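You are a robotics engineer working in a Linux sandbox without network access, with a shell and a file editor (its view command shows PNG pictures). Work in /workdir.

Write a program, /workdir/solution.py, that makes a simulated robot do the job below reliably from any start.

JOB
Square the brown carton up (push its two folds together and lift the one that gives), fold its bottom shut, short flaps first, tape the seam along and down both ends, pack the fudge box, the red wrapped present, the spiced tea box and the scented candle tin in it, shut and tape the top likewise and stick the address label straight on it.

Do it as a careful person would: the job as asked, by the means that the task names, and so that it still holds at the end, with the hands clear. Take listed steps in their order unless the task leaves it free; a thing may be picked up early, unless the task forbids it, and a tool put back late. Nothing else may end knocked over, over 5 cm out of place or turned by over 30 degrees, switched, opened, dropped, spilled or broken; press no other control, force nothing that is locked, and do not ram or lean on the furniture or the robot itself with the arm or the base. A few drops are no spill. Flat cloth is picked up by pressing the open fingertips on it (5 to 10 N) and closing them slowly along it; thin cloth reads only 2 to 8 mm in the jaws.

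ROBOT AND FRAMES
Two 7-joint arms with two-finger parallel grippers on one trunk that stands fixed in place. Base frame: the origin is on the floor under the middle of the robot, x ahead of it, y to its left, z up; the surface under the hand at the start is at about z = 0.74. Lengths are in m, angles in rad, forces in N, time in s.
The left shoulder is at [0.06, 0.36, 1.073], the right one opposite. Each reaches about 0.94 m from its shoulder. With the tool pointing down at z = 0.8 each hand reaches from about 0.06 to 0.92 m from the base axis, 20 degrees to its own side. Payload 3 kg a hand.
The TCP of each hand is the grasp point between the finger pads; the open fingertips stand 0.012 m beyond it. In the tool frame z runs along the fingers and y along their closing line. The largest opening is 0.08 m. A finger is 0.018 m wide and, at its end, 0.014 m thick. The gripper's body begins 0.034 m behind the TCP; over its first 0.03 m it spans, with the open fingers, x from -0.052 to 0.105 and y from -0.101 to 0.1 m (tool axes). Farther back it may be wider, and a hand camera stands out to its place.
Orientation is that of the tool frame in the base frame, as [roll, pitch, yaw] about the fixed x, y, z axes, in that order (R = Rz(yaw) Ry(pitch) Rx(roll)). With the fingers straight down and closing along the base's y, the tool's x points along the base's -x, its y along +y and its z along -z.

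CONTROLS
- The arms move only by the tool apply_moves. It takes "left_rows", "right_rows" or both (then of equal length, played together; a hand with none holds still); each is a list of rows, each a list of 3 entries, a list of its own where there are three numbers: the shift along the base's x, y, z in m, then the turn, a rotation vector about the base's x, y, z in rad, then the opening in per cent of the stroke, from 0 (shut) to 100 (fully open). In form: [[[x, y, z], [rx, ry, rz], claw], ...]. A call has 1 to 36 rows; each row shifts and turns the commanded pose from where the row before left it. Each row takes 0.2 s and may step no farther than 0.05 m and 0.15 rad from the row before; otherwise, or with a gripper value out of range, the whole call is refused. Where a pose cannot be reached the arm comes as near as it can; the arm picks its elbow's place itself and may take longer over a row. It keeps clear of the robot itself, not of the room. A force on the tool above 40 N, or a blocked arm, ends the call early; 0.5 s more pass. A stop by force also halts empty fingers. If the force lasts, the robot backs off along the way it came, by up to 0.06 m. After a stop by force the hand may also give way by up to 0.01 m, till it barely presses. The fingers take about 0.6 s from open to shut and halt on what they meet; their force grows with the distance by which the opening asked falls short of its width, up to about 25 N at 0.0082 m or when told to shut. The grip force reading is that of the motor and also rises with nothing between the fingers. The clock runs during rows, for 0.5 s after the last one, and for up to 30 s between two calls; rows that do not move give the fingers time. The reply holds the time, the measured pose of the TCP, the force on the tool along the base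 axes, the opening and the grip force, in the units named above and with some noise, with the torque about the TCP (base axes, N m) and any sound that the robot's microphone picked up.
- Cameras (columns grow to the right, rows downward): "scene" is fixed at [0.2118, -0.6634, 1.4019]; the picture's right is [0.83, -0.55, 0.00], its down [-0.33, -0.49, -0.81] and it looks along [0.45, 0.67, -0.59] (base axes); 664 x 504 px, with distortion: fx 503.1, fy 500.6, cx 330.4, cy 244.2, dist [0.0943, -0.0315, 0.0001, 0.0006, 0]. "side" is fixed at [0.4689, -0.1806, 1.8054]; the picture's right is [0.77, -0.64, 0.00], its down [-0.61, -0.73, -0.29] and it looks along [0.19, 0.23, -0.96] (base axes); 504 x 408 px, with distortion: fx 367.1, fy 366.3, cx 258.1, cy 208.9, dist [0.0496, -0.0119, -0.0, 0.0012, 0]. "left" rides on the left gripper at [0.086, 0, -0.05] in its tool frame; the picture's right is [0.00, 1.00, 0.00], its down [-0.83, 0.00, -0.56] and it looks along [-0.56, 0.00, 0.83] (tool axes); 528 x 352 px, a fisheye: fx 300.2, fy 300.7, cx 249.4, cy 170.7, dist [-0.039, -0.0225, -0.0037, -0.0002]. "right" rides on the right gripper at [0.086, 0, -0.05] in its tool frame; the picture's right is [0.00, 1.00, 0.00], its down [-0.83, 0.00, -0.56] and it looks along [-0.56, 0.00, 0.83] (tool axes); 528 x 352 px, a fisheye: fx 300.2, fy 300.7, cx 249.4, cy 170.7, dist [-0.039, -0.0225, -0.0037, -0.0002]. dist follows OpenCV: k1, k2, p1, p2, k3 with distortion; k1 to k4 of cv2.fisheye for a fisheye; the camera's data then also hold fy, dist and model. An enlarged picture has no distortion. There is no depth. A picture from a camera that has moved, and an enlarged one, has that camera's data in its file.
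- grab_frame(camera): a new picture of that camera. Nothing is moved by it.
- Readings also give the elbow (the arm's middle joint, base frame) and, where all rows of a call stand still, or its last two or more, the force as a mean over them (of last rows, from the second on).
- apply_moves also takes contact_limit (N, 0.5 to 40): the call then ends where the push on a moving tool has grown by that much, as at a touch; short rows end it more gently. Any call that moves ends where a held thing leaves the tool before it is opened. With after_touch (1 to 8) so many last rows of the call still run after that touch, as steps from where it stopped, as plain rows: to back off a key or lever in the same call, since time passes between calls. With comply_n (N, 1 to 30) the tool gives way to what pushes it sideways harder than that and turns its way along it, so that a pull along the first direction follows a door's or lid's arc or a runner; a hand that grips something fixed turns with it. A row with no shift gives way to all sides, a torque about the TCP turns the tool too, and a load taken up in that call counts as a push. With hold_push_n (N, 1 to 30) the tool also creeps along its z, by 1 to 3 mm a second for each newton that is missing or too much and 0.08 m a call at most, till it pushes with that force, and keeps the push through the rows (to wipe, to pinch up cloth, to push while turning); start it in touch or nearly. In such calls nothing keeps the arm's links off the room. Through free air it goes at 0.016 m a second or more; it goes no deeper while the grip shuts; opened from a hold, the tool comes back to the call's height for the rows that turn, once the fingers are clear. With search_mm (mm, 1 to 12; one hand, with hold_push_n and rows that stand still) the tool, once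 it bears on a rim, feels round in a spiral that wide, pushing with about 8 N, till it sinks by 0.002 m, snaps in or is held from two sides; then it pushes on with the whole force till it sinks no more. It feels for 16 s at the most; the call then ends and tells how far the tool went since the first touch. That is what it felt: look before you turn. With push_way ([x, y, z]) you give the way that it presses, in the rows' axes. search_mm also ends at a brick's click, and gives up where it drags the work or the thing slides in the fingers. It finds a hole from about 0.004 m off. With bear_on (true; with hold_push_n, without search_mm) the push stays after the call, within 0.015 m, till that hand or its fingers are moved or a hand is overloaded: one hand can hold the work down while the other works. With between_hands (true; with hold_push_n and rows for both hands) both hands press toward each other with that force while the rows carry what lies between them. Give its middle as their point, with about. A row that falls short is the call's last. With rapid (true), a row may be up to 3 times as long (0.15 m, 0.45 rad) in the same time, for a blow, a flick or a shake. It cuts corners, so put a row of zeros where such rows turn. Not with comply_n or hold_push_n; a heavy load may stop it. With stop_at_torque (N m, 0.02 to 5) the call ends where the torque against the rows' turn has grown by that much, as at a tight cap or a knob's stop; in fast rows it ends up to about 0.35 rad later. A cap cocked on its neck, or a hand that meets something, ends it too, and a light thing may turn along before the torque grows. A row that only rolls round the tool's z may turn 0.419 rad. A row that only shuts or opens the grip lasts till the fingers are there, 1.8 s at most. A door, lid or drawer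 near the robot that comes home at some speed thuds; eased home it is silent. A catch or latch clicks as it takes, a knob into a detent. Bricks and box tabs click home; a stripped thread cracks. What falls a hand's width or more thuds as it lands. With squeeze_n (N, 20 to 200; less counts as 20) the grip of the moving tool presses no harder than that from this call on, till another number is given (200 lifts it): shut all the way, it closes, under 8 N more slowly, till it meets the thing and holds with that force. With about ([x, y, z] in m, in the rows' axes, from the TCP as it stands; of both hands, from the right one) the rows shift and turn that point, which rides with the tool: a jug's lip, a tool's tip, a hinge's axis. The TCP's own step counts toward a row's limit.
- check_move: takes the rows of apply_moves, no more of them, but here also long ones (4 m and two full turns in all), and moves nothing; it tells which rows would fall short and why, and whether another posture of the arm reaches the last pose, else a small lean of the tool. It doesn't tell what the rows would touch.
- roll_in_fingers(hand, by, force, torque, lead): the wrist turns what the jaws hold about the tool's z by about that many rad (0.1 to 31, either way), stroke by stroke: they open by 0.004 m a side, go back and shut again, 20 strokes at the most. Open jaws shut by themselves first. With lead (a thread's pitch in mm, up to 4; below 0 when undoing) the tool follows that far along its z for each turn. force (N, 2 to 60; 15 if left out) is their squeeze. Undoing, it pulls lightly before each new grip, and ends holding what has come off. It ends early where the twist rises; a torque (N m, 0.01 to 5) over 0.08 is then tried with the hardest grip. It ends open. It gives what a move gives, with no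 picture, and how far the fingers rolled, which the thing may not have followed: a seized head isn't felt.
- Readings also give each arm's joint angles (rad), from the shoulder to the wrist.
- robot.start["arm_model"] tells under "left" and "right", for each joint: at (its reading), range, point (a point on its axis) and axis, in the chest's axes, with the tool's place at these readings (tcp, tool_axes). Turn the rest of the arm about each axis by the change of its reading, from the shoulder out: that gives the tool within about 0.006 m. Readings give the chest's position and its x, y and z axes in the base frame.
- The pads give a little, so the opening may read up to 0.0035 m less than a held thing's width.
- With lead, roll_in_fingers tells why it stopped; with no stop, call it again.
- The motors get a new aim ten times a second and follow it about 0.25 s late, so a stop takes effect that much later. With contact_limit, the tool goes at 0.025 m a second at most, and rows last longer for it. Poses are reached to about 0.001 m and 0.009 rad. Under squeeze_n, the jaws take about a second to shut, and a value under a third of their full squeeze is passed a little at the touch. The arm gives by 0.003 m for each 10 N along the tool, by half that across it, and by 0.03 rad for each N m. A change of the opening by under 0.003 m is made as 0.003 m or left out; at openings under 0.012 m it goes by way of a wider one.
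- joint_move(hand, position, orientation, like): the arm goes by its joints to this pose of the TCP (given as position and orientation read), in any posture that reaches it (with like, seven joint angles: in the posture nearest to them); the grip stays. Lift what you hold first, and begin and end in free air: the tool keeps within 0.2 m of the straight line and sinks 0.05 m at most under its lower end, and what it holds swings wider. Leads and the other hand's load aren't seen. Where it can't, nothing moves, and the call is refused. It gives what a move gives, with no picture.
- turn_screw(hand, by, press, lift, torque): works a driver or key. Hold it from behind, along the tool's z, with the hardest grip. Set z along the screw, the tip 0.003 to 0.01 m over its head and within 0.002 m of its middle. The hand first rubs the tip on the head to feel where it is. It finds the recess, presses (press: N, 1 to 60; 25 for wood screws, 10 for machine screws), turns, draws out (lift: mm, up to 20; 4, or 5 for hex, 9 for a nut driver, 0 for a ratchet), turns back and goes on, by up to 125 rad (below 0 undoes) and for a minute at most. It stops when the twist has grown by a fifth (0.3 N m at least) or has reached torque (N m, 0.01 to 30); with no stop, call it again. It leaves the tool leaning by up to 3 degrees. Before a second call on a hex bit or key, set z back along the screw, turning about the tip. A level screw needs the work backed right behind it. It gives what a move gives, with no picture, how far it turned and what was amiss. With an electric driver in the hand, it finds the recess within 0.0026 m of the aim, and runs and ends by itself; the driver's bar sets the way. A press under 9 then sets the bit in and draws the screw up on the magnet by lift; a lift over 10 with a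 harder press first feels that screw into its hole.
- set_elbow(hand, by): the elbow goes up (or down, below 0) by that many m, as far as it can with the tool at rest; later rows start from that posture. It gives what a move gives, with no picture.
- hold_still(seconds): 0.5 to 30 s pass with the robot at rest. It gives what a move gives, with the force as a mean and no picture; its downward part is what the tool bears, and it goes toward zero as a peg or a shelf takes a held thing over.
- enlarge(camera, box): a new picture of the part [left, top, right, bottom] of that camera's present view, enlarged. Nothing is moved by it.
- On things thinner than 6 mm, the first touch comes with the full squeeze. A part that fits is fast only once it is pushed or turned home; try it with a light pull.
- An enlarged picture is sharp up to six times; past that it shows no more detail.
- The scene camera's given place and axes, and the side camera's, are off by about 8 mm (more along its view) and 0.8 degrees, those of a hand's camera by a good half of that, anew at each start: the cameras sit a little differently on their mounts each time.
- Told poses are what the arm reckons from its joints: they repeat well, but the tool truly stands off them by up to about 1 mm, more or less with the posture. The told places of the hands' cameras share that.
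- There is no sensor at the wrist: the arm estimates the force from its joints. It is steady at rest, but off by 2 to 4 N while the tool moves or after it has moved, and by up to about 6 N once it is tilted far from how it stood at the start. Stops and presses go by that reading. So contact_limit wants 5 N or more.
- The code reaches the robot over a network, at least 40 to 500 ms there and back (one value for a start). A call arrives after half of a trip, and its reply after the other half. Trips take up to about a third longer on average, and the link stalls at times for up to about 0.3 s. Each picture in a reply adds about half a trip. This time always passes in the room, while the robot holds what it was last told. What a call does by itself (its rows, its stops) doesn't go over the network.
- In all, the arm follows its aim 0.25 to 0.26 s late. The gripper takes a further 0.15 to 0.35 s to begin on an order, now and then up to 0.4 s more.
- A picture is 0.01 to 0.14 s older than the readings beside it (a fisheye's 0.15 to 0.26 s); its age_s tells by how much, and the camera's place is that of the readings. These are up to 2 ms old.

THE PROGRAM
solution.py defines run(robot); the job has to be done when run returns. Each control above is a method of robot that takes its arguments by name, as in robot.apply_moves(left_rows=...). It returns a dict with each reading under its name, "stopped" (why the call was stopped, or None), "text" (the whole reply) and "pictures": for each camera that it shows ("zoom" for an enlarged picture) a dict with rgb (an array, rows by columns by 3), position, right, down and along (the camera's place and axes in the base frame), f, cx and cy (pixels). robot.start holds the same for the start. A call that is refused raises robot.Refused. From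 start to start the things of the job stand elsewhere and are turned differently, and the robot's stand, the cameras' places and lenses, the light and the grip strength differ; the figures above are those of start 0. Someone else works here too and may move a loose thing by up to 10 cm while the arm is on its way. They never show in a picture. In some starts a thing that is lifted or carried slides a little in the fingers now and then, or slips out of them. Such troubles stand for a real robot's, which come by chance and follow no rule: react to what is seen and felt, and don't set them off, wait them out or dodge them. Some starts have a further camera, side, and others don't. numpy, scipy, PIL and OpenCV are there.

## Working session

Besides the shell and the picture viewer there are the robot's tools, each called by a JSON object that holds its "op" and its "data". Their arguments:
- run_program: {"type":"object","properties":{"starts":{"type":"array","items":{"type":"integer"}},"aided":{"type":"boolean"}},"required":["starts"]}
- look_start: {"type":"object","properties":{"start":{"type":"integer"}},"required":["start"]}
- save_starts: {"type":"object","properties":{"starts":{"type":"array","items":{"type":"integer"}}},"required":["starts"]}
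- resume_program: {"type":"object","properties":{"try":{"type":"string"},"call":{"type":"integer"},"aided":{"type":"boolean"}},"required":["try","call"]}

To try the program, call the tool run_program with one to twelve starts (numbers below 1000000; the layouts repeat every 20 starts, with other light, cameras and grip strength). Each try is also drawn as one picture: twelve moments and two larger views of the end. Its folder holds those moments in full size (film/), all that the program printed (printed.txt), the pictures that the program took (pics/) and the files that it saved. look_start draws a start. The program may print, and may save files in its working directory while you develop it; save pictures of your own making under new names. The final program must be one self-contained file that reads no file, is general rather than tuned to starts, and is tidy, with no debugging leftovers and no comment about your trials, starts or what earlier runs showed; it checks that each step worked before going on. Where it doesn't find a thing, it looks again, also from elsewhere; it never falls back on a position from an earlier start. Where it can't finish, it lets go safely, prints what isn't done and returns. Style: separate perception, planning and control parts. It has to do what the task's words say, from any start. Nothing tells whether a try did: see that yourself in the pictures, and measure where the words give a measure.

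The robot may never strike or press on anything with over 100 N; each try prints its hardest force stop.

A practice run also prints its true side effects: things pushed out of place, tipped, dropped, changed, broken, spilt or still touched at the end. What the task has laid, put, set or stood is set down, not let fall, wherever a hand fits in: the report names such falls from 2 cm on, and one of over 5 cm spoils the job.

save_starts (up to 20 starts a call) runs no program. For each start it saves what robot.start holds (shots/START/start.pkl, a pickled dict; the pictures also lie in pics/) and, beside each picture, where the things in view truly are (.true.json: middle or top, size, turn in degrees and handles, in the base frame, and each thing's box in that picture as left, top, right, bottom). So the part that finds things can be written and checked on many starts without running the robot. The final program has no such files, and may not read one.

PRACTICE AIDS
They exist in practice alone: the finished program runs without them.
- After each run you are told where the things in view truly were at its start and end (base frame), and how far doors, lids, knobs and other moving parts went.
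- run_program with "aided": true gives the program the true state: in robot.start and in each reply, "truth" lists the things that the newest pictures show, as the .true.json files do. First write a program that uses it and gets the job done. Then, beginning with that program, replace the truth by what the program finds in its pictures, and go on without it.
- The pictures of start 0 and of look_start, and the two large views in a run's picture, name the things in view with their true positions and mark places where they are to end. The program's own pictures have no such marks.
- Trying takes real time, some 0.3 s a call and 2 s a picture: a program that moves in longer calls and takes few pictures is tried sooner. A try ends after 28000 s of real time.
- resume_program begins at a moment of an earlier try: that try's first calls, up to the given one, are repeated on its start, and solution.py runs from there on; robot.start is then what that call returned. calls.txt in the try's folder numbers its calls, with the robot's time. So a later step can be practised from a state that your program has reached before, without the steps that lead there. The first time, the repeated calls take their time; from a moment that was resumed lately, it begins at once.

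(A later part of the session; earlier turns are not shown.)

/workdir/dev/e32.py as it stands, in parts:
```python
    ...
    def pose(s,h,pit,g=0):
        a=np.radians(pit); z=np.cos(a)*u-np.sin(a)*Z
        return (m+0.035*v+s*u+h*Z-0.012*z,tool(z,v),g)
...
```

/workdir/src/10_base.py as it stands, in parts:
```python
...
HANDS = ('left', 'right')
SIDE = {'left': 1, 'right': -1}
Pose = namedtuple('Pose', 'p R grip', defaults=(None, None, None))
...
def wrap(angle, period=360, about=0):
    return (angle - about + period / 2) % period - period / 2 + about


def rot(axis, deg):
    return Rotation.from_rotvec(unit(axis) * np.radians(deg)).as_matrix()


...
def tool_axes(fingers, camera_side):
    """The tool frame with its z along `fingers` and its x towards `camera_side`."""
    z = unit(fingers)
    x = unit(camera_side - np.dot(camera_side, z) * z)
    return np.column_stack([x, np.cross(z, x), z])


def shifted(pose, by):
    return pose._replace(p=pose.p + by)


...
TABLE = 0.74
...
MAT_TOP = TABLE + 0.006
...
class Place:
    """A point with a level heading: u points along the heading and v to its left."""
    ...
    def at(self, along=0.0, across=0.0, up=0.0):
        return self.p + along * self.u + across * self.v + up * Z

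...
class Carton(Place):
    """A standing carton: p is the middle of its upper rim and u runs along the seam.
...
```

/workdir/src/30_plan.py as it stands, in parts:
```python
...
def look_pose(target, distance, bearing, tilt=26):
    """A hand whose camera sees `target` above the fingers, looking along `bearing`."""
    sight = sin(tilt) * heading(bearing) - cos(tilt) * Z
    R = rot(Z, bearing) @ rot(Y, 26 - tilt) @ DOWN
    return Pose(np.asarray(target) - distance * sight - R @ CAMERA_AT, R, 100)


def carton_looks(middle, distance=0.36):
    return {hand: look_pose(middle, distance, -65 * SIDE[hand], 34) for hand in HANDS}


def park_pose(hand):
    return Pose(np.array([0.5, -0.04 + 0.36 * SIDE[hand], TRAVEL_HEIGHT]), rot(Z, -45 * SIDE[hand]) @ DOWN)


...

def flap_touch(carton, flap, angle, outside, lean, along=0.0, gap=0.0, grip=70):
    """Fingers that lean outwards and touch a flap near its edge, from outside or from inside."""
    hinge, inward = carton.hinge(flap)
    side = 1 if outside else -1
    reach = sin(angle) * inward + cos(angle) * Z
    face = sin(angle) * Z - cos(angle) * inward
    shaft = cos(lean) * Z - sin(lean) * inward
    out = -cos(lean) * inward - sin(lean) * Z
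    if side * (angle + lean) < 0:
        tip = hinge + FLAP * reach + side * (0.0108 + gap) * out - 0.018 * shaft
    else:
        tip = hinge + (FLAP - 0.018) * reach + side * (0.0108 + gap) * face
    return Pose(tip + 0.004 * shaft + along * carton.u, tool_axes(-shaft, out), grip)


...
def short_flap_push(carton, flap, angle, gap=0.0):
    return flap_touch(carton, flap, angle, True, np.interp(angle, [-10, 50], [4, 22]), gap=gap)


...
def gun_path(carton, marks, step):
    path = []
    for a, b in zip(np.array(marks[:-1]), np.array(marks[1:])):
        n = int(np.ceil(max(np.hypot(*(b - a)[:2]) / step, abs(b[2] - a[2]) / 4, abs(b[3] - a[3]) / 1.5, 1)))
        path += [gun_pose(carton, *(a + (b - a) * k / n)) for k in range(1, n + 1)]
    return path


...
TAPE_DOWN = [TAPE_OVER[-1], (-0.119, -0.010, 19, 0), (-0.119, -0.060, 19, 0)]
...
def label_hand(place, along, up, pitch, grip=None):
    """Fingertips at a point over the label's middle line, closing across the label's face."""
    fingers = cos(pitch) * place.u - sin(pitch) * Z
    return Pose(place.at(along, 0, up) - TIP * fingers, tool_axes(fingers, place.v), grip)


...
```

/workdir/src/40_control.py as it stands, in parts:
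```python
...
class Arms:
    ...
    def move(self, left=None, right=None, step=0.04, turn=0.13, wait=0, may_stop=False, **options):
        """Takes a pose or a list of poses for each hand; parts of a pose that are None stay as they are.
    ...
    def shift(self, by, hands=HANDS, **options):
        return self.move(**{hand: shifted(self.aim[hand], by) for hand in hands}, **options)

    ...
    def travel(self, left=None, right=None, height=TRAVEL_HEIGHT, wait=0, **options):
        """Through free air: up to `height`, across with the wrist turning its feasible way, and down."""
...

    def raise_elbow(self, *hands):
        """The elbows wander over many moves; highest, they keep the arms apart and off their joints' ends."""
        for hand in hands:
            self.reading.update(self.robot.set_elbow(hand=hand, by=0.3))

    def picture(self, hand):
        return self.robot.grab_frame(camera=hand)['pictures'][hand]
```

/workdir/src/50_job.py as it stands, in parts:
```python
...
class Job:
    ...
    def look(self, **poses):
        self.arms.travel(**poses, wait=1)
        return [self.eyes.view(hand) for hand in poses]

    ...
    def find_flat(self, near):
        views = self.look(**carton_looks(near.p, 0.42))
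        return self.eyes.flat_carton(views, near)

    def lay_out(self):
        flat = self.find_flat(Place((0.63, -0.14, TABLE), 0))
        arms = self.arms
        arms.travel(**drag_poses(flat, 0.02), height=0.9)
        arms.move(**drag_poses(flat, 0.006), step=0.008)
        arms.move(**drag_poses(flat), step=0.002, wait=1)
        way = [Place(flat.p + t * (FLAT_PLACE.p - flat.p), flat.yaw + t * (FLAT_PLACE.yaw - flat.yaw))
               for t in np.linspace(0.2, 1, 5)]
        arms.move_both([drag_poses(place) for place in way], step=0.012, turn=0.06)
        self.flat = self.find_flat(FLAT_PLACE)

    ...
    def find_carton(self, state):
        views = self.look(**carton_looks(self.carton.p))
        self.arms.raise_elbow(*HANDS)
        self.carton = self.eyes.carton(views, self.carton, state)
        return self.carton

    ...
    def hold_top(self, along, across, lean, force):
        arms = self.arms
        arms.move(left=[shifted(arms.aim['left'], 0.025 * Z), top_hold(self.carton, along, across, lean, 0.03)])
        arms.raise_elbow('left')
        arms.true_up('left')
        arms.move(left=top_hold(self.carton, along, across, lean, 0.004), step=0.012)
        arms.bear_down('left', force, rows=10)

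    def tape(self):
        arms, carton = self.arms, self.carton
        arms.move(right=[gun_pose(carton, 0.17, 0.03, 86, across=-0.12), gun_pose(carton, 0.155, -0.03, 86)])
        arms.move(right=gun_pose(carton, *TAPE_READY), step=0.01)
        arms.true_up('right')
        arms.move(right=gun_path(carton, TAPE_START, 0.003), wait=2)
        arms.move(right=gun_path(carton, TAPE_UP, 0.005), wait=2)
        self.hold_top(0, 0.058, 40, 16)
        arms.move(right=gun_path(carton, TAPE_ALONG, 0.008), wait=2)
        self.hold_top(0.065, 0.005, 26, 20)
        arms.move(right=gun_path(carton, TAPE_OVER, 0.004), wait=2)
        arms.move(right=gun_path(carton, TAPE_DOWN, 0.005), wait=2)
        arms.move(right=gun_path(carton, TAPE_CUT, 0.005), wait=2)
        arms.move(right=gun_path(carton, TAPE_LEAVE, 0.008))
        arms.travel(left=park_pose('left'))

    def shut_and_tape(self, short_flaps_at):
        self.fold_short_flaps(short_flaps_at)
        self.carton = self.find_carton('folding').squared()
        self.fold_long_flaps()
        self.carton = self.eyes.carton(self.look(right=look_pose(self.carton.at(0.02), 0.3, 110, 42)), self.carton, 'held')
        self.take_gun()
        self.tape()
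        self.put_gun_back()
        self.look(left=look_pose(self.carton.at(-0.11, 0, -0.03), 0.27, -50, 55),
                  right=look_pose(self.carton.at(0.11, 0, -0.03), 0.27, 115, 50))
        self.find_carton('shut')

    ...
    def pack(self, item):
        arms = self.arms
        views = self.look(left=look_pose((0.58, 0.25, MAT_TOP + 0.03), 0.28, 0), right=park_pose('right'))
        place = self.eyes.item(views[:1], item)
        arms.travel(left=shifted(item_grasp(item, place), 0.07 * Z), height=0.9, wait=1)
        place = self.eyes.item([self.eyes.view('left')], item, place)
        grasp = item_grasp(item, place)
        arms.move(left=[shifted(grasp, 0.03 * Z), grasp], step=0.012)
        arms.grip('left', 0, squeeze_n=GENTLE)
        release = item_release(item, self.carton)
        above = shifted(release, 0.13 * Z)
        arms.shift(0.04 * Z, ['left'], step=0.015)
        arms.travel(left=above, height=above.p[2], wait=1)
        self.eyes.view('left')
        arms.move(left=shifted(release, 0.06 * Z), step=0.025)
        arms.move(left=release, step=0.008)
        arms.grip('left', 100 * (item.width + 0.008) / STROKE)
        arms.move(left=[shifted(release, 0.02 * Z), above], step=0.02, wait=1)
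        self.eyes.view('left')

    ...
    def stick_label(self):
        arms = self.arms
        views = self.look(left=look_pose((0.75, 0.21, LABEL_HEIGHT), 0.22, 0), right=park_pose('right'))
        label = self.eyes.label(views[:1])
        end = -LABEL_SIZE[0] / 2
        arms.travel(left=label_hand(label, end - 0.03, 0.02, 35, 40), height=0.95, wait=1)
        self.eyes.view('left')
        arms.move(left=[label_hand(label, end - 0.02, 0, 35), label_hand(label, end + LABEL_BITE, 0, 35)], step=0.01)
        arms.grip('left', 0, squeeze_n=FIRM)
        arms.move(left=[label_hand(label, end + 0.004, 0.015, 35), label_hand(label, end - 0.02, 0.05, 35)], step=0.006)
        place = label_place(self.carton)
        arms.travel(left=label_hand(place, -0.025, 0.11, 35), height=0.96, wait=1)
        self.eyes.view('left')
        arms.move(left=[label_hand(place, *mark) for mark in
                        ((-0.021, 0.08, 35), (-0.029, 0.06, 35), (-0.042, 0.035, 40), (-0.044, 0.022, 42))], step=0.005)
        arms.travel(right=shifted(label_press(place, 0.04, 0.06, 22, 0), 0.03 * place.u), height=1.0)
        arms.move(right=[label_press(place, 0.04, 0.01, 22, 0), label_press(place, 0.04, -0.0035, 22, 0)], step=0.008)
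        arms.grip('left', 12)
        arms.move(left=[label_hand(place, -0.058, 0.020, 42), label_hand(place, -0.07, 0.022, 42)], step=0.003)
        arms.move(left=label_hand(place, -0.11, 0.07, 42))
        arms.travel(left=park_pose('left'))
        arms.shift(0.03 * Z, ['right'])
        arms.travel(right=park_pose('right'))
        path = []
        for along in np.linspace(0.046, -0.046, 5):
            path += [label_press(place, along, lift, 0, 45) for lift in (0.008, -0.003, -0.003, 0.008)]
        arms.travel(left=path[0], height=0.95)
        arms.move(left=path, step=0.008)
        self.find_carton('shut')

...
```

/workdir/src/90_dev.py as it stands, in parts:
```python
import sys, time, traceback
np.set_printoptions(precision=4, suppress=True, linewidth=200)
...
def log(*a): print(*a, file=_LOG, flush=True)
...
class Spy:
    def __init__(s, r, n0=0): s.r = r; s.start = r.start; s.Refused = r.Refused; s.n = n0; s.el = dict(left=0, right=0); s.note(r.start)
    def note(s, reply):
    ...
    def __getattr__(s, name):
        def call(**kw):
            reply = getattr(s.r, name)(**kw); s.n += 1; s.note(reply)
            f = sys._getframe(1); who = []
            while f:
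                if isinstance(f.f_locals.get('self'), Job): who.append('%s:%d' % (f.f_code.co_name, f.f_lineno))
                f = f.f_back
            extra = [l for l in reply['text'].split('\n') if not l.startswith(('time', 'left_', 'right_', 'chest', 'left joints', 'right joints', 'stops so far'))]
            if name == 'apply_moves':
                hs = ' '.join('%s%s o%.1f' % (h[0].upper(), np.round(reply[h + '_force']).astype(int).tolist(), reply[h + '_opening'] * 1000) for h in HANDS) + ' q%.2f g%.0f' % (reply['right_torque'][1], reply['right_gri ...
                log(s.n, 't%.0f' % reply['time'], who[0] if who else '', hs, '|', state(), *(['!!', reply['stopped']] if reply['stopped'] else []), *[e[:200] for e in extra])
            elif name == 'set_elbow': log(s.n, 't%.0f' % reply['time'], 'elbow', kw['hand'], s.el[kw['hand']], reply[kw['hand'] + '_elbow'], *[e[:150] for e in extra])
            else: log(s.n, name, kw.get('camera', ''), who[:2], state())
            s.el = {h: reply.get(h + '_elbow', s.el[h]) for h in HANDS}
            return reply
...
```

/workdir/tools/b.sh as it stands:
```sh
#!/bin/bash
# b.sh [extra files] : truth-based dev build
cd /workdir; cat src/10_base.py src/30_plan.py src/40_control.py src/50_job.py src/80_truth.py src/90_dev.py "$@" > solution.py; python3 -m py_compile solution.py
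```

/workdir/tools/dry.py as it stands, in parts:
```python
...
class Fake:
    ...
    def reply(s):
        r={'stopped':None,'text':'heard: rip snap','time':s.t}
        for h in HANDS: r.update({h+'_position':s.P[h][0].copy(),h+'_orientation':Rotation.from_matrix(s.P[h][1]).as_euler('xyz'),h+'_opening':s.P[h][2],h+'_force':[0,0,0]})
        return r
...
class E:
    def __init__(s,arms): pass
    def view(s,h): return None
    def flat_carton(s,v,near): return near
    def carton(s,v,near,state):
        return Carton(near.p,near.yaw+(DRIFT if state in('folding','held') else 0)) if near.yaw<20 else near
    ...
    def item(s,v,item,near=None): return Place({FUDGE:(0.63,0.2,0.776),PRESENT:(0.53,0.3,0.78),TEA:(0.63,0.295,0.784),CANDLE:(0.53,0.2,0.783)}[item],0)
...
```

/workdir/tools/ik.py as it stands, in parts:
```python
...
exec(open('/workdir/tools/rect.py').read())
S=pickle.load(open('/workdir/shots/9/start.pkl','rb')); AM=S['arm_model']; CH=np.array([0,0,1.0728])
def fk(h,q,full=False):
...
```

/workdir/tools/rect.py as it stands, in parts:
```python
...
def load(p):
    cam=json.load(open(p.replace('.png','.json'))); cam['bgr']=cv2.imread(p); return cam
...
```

View /workdir/view/m.png

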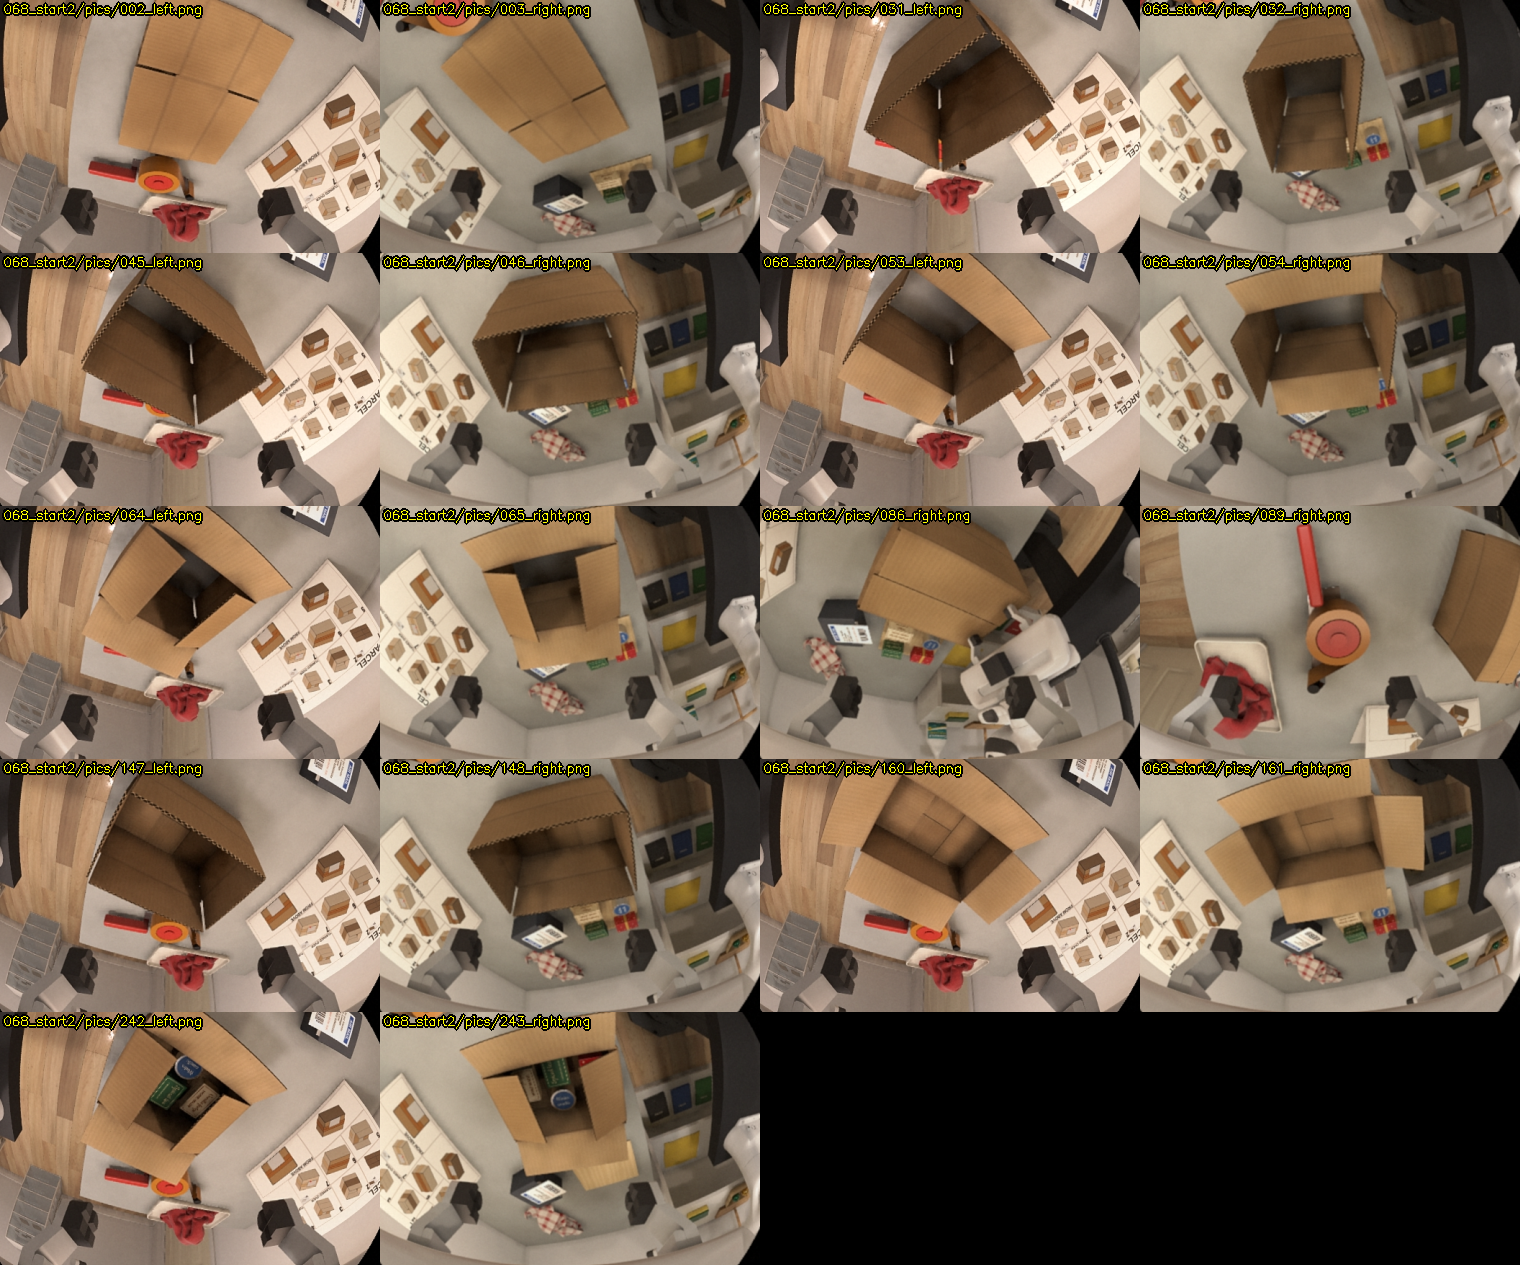

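View /workdir/view/a.png

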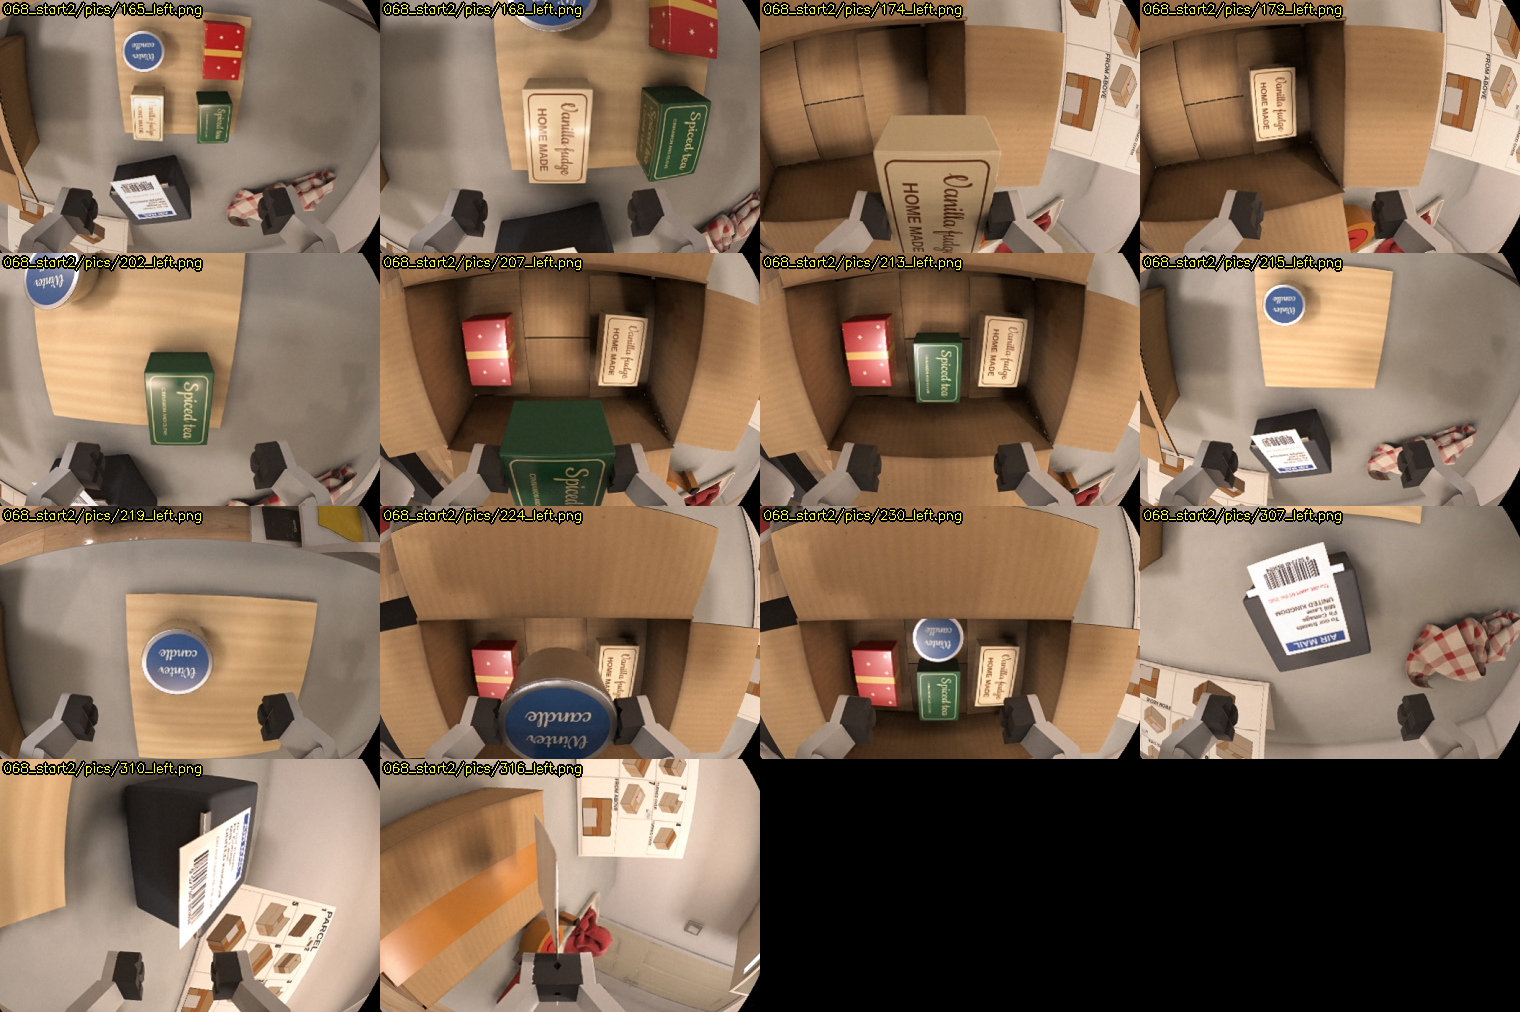

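```bash
cd /workdir && python3 - <<'E'
import pickle
S=pickle.load(open('shots/0/start.pkl','rb'))
print(S['arm_model']['right']['range']); print(list(S['pictures']['left']))
p=open('src/30_plan.py').read()
p=p.replace("""def carton_looks(middle, distance=0.36):
    return {hand: look_pose(middle, distance, -65 * SIDE[hand], 34) for hand in HANDS}
""","""def carton_looks(middle, distance=0.41):
    return {hand: look_pose(middle, distance, -65 * SIDE[hand], 31) for hand in HANDS}


def survey_looks():
    \"\"\"Views of the whole table from differently turned hands.\"\"\"
    targets = {'left': (0.73, 0.22, TABLE + 0.04), 'right': (0.75, -0.36, TABLE + 0.04)}
    return [{hand: look_pose(targets[hand], distance, bearing - 10 * SIDE[hand], tilt) for hand in HANDS}
            for bearing, tilt, distance in ((0, 48, 0.40), (50, 26, 0.36), (10, 8, 0.36), (-20, 22, 0.42), (-55, 30, 0.35))]
""")
p=p.replace("def flap_touch(carton, flap, angle, outside, lean, along=0.0, gap=0.0, grip=70):\n    \"\"\"Fingers that lean outwards and touch a flap near its edge, from outside or from inside.\"\"\"",
"def flap_touch(carton, flap, angle, outside, lean, along=0.0, gap=0.0, grip=70, splay=0.0):\n    \"\"\"Fingers that lean outwards and touch a flap near its edge, from outside or from inside.\n\n    `splay` leans the hand to its left as well, away from the other arm.\"\"\"")
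p=p.replace("return Pose(tip + 0.004 * shaft + along * carton.u, tool_axes(-shaft, out), grip)","return Pose(tip + 0.004 * shaft + along * carton.u, rot(out, splay) @ tool_axes(-shaft, out), grip)")
p=p.replace("return flap_touch(carton, flap, angle, True, np.interp(angle, [-10, 50], [4, 22]), gap=gap)","lean, splay = (np.interp(angle, [-10, 50], ends) for ends in ((4, 22), (10, 0)))\n    return flap_touch(carton, flap, angle, True, lean, gap=gap, splay=splay)")
open('src/30_plan.py','w').write(p)
c=open('src/40_control.py').read()
a=c.index("    def raise_elbow"); b=c.index("    def picture(")
c=c[:a]+'''    def unwind(self, *hands):
        """In free air: undoes the twist that builds up between an arm's first and third joint."""
        for hand in hands:
            joints = list(self.reading[hand + '_joint angles'])
            if abs(joints[2]) > 0.7:
                joints[:3] = wrap(joints[0] + joints[2], 2 * np.pi), 0.0, 0.0
                try:
                    self.reading.update(self.robot.joint_move(hand=hand, position=self.reading[hand + '_position'],
                                                              orientation=self.reading[hand + '_orientation'], like=joints))
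                except self.robot.Refused:
                    pass

'''+c[b:]
open('src/40_control.py','w').write(c)
j=open('src/50_job.py').read()
j=j.replace("        self.arms.raise_elbow(*HANDS)\n","        self.arms.unwind(*HANDS)\n").replace("        arms.raise_elbow('left')\n","")
j=j.replace("""        flat = self.find_flat(Place((0.63, -0.14, TABLE), 0))
""","""        self.eyes.calibrate([view for poses in survey_looks() for view in self.look(**poses)])
        flat = self.find_flat(Place((0.65, -0.14, TABLE), 0))
""").replace("carton_looks(near.p, 0.42)","carton_looks(near.p, 0.48)")
j=j.replace("look_pose(self.carton.at(0.02), 0.3, 110, 42)","look_pose(self.carton.at(0.02, 0, -0.04), 0.38, 112, 42)")
j=j.replace("""        arms.move(left=label_hand(place, -0.11, 0.07, 42))
        arms.travel(left=park_pose('left'))
        arms.shift(0.03 * Z, ['right'])
        arms.travel(right=park_pose('right'))
""","""        arms.move(left=[label_hand(place, -0.10, 0.05, 42), shifted(label_hand(place, -0.10, 0.08, 42), 0.15 * place.v)])
        arms.shift(0.03 * Z, ['right'])
        arms.travel(left=park_pose('left'), right=park_pose('right'), height=0.95)
""")
j=j.replace("""        arms.move(right=gun_path(carton, TAPE_DOWN, 0.005), wait=2)
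""","""        for pose in gun_path(carton, TAPE_DOWN, 0.005): arms.move(right=pose)
""")
j=j.replace("(0.58, 0.25, MAT_TOP + 0.03), 0.28, 0), right=park_pose('right'))","(0.58, 0.25, MAT_TOP + 0.03), 0.33, 0), right=park_pose('right'))").replace("self.eyes.item(views[:1], item)","self.eyes.item(views[:1], item)")
j=j.replace("        return [self.eyes.view(hand) for hand in poses]","        return [self.eyes.view(hand) for hand, pose in poses.items() if pose.grip]")
open('src/50_job.py','w').write(j)
t=open('src/80_truth.py').read()
t+="    def calibrate(s, views): pass\n"
open('src/80_truth.py','w').write(t)
d=open('src/90_dev.py').read()
d=d.replace("            s.el = {h:","            s.last.update({k: v for k, v in reply.items() if k not in ('pictures', 'truth', 'arm_model')})\n            pickle.dump(dict(s.last, n=s.n, call=name, kw={k: v for k, v in kw.items() if 'rows' not in k}, who=who, fresh=dict(FRESH), known=dict(TRUTH) if name == 'grab_frame' else None), _DATA); _DATA.flush()\n            s.el = {h:")
d=d.replace("s.n = n0;","s.n = n0; s.last = {};").replace("import sys, time, traceback","import sys, time, traceback, pickle\n_DATA = open('data.pkl', 'wb')")
d=d.replace("elif name == 'set_elbow': log(s.n, 't%.0f' % reply['time'], 'elbow', kw['hand'], s.el[kw['hand']], reply[kw['hand'] + '_elbow'], *[e[:150] for e in extra])","elif name == 'joint_move': log(s.n, 't%.0f' % reply['time'], 'joint_move', kw['hand'], s.last[kw['hand'] + '_joint angles'], reply[kw['hand'] + '_joint angles'], *[e[:150] for e in extra])")
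open('src/90_dev.py','w').write(d)
d=open('tools/dry.py').read()
d=d.replace("    def view(s,h): return None","    def view(s,h): return None\n    def calibrate(s,v): pass").replace("h+'_force':[0,0,0]})","h+'_force':[0,0,0],h+'_joint angles':[0]*7})")
open('tools/dry.py','w').write(d)
E
python3 - <<'E'
exec(open('/workdir/src/10_base.py').read()+open('/workdir/src/30_plan.py').read())
c=Carton((0.58,-0.09,0.84),0)
for f in ('near','far'): print(f, -short_flap_push(c,f,-60).R[:,2].round(2))
for l in survey_looks(): print({h:p.p.round(2) for h,p in l.items()})
E
python3 tools/dry.py 1 2>&1 | grep -v "tape:\|^[a-z]"; tools/b.sh
```

```text
[[-2.86234, 2.86234], [-1.72788, 1.72788], [-2.86234, 2.86234], [0.10472, 3.03687], [-2.86234, 2.86234], [-0.57596, 3.12414], [-3.64774, 2.07694]]
['position', 'right', 'down', 'along', 'f', 'cx', 'cy', 'fy', 'dist', 'model', 'age_s', 'rgb']
near [-0.07  0.17  0.98]
far [ 0.07 -0.17  0.98]
{'left': array([0.53, 0.25, 1.03]), 'right': array([ 0.55, -0.39,  1.03])}
{'left': array([0.67, 0.17, 1.05]), 'right': array([ 0.71, -0.42,  1.05])}
{'left': array([0.75, 0.22, 1.06]), 'right': array([ 0.77, -0.35,  1.06])}
{'left': array([0.67, 0.26, 1.11]), 'right': array([ 0.68, -0.35,  1.11])}
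{'left': array([0.69, 0.3 , 1.04]), 'right': array([ 0.69, -0.3 ,  1.04])}
<string>:419: UserWarning: Gimbal lock detected. Setting third angle to zero since it is not possible to uniquely determine all angles.
  left  look:13 lay_out:23                         err  0 elbow 0.62 wrist-axis 0.63 j7 0.63
  right look:13 lay_out:23                         err  0 elbow 0.52 wrist-axis 0.75 j2 0.56
  left  look:13 lay_out:23                         err  0 elbow 0.62 wrist-axis 0.65 j2 0.53
  right look:13 lay_out:23                         err  0 elbow 0.52 wrist-axis 0.70 j2 0.56
  left  look:13 find_carton:53                     err  0 elbow 1.61 wrist-axis 0.30 j6 0.45
  right look:13 find_carton:53                     err  0 elbow 0.58 wrist-axis 0.50 j7 0.64
  left  look:13 find_carton:53                     err  0 elbow 1.86 wrist-axis 0.28 j6 0.58
```

```bash
cd /workdir && sed -i "s/{'left': (0.73, 0.22, TABLE + 0.04), 'right': (0.75, -0.36, TABLE + 0.04)}/{'left': (0.69, 0.22, TABLE + 0.04), 'right': (0.69, -0.36, TABLE + 0.04)}/" src/30_plan.py && tools/b.sh
```

```text
(no output)
```

{"op": "run_program", "data": {"starts": [26,28,29,30,32,33,34,35,36,37], "aided": true}}

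```text
start 26: the program ran to its end; ended at 678 s after 298 calls; force stops 0; side effects: none; picture: runs/069_start26/film.png
truly, at the start (base frame, m): brown carton middle [0.644, -0.047, 0.742], turned -76.0 degrees; fudge box middle [0.637, 0.201, 0.761], turned -9.0 degrees; brown carton inside top [0.601, -0.058, 0.818], turned -76.0 degrees; red wrapped present middle [0.55, 0.305, 0.763], turned -7.0 degrees; spiced tea box middle [0.65, 0.292, 0.765], turned -4.0 degrees; scented candle tin middle [0.54, 0.212, 0.764], turned -97.0 degrees; address label middle [0.765, 0.223, 0.815], turned -107.0 degrees; plywood mat middle [0.595, 0.252, 0.743], turned -97.0 degrees; brown carton back bottom flap middle [0.593, -0.214, 0.751], turned to 0.0 degrees (shut 90.0, open 0.0); brown carton front bottom flap middle [0.558, -0.068, 0.742], turned to 0.0 degrees (shut 90.0, open 0.0); brown carton left bottom flap middle [0.553, -0.033, 0.748], turned to 0.0 degrees (shut 90.0, open 0.0); brown carton right bottom flap middle [0.605, -0.247, 0.744], turned to -0.0 degrees (shut 90.0, open 0.0); label feeder middle [0.79, 0.215, 0.777], turned -107.0 degrees; brown carton back wall middle [0.679, -0.193, 0.751], turned to 178.0 degrees (shut 90.0, open 0.0); brown carton left wall middle [0.636, -0.013, 0.748], turned to 2.0 degrees (shut 90.0, open 0.0); brown carton right wall middle [0.687, -0.228, 0.744], turned to 2.0 degrees (shut 90.0, open 0.0)
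truly, at the end (base frame, m): brown carton middle [0.598, -0.01, 0.792], turned -13.0 degrees; fudge box middle [0.646, -0.104, 0.762], turned -103.0 degrees; brown carton inside top [0.581, -0.085, 0.748], turned -13.0 degrees; red wrapped present middle [0.514, -0.076, 0.764], turned -103.0 degrees; spiced tea box middle [0.577, -0.108, 0.762], turned -103.0 degrees; scented candle tin middle [0.593, -0.045, 0.762], turned 161.0 degrees; address label middle [0.59, -0.049, 0.845], turned -103.0 degrees; brown carton back top flap middle [0.578, -0.124, 0.843], turned to 90.2 degrees (shut 90.0, open 0.0); brown carton front top flap middle [0.589, -0.048, 0.843], turned to 90.3 degrees (shut 90.0, open 0.0); brown carton left top flap middle [0.512, -0.068, 0.839], turned to 90.0 degrees (shut 90.0, open 0.0); brown carton right top flap middle [0.655, -0.103, 0.839], turned to 90.0 degrees (shut 90.0, open 0.0); brown carton back wall middle [0.57, -0.161, 0.792], turned to 92.3 degrees (shut 90.0, open 0.0); brown carton left wall middle [0.475, -0.061, 0.792], turned to 87.7 degrees (shut 90.0, open 0.0); brown carton right wall middle [0.693, -0.111, 0.792], turned to 87.7 degrees (shut 90.0, open 0.0); brown carton left bottom flap middle [0.512, -0.068, 0.745], turned to 89.7 degrees (shut 90.0, open 0.0); brown carton back bottom flap middle [0.578, -0.124, 0.742], turned to 90.0 degrees (shut 90.0, open 0.0)
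truly, parts that move: brown carton back bottom flap turns from 90 (shut) to 0 (open) degrees: 0 at the start, -62.3 to 90.3 on the way, 90 at the end; brown carton front bottom flap turns from 90 (shut) to 0 (open) degrees: 0 at the start, -79.3 to 90.3 on the way, 90 at the end; brown carton left bottom flap turns from 90 (shut) to 0 (open) degrees: 0 at the start, 0 to 124.4 on the way, 89.7 at the end; brown carton right bottom flap turns from 90 (shut) to 0 (open) degrees: -0 at the start, -0 to 122.9 on the way, 89.7 at the end; brown carton back wall turns from 90 (shut) to 0 (open) degrees: 178 at the start, 45.8 to 178 on the way, 92.3 at the end; brown carton left wall turns from 90 (shut) to 0 (open) degrees: 2 at the start, 2 to 134.2 on the way, 87.7 at the end; brown carton right wall turns from 90 (shut) to 0 (open) degrees: 2 at the start, 2 to 134.2 on the way, 87.7 at the end; brown carton left top flap turns from 90 (shut) to 0 (open) degrees: 0 at the start, -63.9 to 125.6 on the way, 90 at the end

start 28: the program ran to its end; ended at 642 s after 299 calls; force stops 0; side effects: none; picture: runs/069_start28/film.png
truly, at the start (base frame, m): brown carton middle [0.659, -0.052, 0.742], turned -84.0 degrees; fudge box middle [0.627, 0.199, 0.761], turned -2.0 degrees; brown carton inside top [0.614, -0.056, 0.818], turned -84.0 degrees; red wrapped present middle [0.529, 0.293, 0.763], turned 0.0 degrees; spiced tea box middle [0.629, 0.291, 0.765], turned 3.0 degrees; scented candle tin middle [0.529, 0.199, 0.764], turned -90.0 degrees; address label middle [0.772, 0.227, 0.815], turned -72.0 degrees; plywood mat middle [0.579, 0.245, 0.743], turned -90.0 degrees; brown carton front bottom flap middle [0.571, -0.061, 0.742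], turned to 0.0 degrees (shut 90.0, open 0.0); brown carton back bottom flap middle [0.587, -0.21, 0.751], turned to 0.0 degrees (shut 90.0, open 0.0); brown carton back wall middle [0.675, -0.2, 0.751], turned to 178.0 degrees (shut 90.0, open 0.0); brown carton left bottom flap middle [0.571, -0.026, 0.748], turned to 0.0 degrees (shut 90.0, open 0.0); brown carton left wall middle [0.655, -0.017, 0.748], turned to 2.0 degrees (shut 90.0, open 0.0); label feeder middle [0.796, 0.235, 0.777], turned -72.0 degrees; brown carton right bottom flap middle [0.595, -0.245, 0.744], turned to -0.0 degrees (shut 90.0, open 0.0); brown carton right wall middle [0.679, -0.236, 0.744], turned to 2.0 degrees (shut 90.0, open 0.0)
truly, at the end (base frame, m): brown carton middle [0.598, -0.013, 0.792], turned -11.0 degrees; fudge box middle [0.647, -0.106, 0.762], turned -104.0 degrees; brown carton inside top [0.582, -0.088, 0.748], turned -11.0 degrees; red wrapped present middle [0.52, -0.08, 0.764], turned -100.0 degrees; spiced tea box middle [0.58, -0.114, 0.762], turned -101.0 degrees; scented candle tin middle [0.591, -0.049, 0.762], turned 169.0 degrees; address label middle [0.591, -0.055, 0.845], turned -102.0 degrees; brown carton back top flap middle [0.579, -0.127, 0.843], turned to 90.2 degrees (shut 90.0, open 0.0); brown carton front top flap middle [0.59, -0.05, 0.843], turned to 90.3 degrees (shut 90.0, open 0.0); brown carton left top flap middle [0.513, -0.073, 0.839], turned to 90.0 degrees (shut 90.0, open 0.0); brown carton right top flap middle [0.657, -0.104, 0.839], turned to 90.0 degrees (shut 90.0, open 0.0); brown carton back wall middle [0.572, -0.164, 0.792], turned to 91.8 degrees (shut 90.0, open 0.0); brown carton left wall middle [0.475, -0.067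, 0.792], turned to 88.2 degrees (shut 90.0, open 0.0); brown carton right wall middle [0.694, -0.111, 0.792], turned to 88.2 degrees (shut 90.0, open 0.0); brown carton left bottom flap middle [0.513, -0.073, 0.745], turned to 89.7 degrees (shut 90.0, open 0.0); brown carton front bottom flap middle [0.59, -0.05, 0.742], turned to 90.0 degrees (shut 90.0, open 0.0)
truly, parts that move: brown carton front bottom flap turns from 90 (shut) to 0 (open) degrees: 0 at the start, -79.3 to 90.3 on the way, 90 at the end; brown carton back bottom flap turns from 90 (shut) to 0 (open) degrees: 0 at the start, -62.3 to 90.3 on the way, 90 at the end; brown carton back wall turns from 90 (shut) to 0 (open) degrees: 178 at the start, 45.5 to 178 on the way, 91.8 at the end; brown carton left bottom flap turns from 90 (shut) to 0 (open) degrees: 0 at the start, 0 to 124.2 on the way, 89.7 at the end; brown carton left wall turns from 90 (shut) to 0 (open) degrees: 2 at the start, 2 to 134.5 on the way, 88.2 at the end; brown carton right bottom flap turns from 90 (shut) to 0 (open) degrees: -0 at the start, -0 to 123.8 on the way, 89.7 at the end; brown carton right wall turns from 90 (shut) to 0 (open) degrees: 2 at the start, 2 to 134.5 on the way, 88.2 at the end; brown carton left top flap turns from 90 (shut) to 0 (open) degrees: 0 at the start, -63.7 to 125.6 on the way, 90 at the end

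start 29: the program ran to its end; ended at 129 s after 56 calls; force stops 0; side effects: none; picture: runs/069_start29/film.png
truly, at the start (base frame, m): brown carton middle [0.624, -0.055, 0.742], turned -90.0 degrees; fudge box middle [0.627, 0.199, 0.761], turned -2.0 degrees; brown carton inside top [0.579, -0.055, 0.818], turned -90.0 degrees; red wrapped present middle [0.529, 0.293, 0.763], turned 0.0 degrees; spiced tea box middle [0.629, 0.291, 0.765], turned 3.0 degrees; scented candle tin middle [0.529, 0.199, 0.764], turned -90.0 degrees; address label middle [0.753, 0.21, 0.815], turned -90.0 degrees; brown carton front bottom flap middle [0.535, -0.055, 0.742], turned to 0.0 degrees (shut 90.0, open 0.0); brown carton left bottom flap middle [0.539, -0.02, 0.748], turned to 0.0 degrees (shut 90.0, open 0.0); brown carton left wall middle [0.624, -0.02, 0.748], turned to 2.0 degrees (shut 90.0, open 0.0); brown carton back wall middle [0.624, -0.205, 0.751], turned to 178.0 degrees (shut 90.0, open 0.0); brown carton back bottom flap middle [0.535, -0.205, 0.751], turned to 0.0 degrees (shut 90.0, open 0.0); plywood mat middle [0.579, 0.245, 0.743], turned -90.0 degrees; brown carton right bottom flap middle [0.539, -0.24, 0.744], turned to -0.0 degrees (shut 90.0, open 0.0); brown carton right wall middle [0.624, -0.24, 0.744], turned to 2.0 degrees (shut 90.0, open 0.0); brown carton left top flap middle [0.709, -0.02, 0.748], turned to 0.0 degrees (shut 90.0, open 0.0)
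truly, at the end (base frame, m): fudge box middle [0.627, 0.199, 0.761], turned -2.0 degrees; brown carton inside top [0.532, -0.043, 0.818], turned -89.0 degrees; red wrapped present middle [0.529, 0.293, 0.763], turned 0.0 degrees; spiced tea box middle [0.629, 0.291, 0.765], turned 3.0 degrees; scented candle tin middle [0.529, 0.199, 0.764], turned -90.0 degrees; address label middle [0.753, 0.21, 0.815], turned -90.0 degrees; brown carton left top flap middle [0.661, -0.007, 0.748], turned to 0.3 degrees (shut 90.0, open 0.0); brown carton front top flap middle [0.665, -0.042, 0.742], turned to 0.0 degrees (shut 90.0, open 0.0); brown carton left wall middle [0.576, -0.007, 0.748], turned to 2.0 degrees (shut 90.0, open 0.0); brown carton back top flap middle [0.667, -0.192, 0.751], turned to 0.0 degrees (shut 90.0, open 0.0); brown carton back bottom flap middle [0.489, -0.193, 0.751], turned to 0.0 degrees (shut 90.0, open 0.0); brown carton back wall middle [0.578, -0.192, 0.751], turned to 178.0 degrees (shut 90.0, open 0.0); brown carton right bottom flap middle [0.493, -0.228, 0.744], turned to -0.0 degrees (shut 90.0, open 0.0); brown carton right top flap middle [0.663, -0.227, 0.744], turned to -0.0 degrees (shut 90.0, open 0.0); brown carton right wall middle [0.578, -0.228, 0.744], turned to 2.0 degrees (shut 90.0, open 0.0); brown carton left bottom flap middle [0.491, -0.008, 0.748], turned to 0.0 degrees (shut 90.0, open 0.0)
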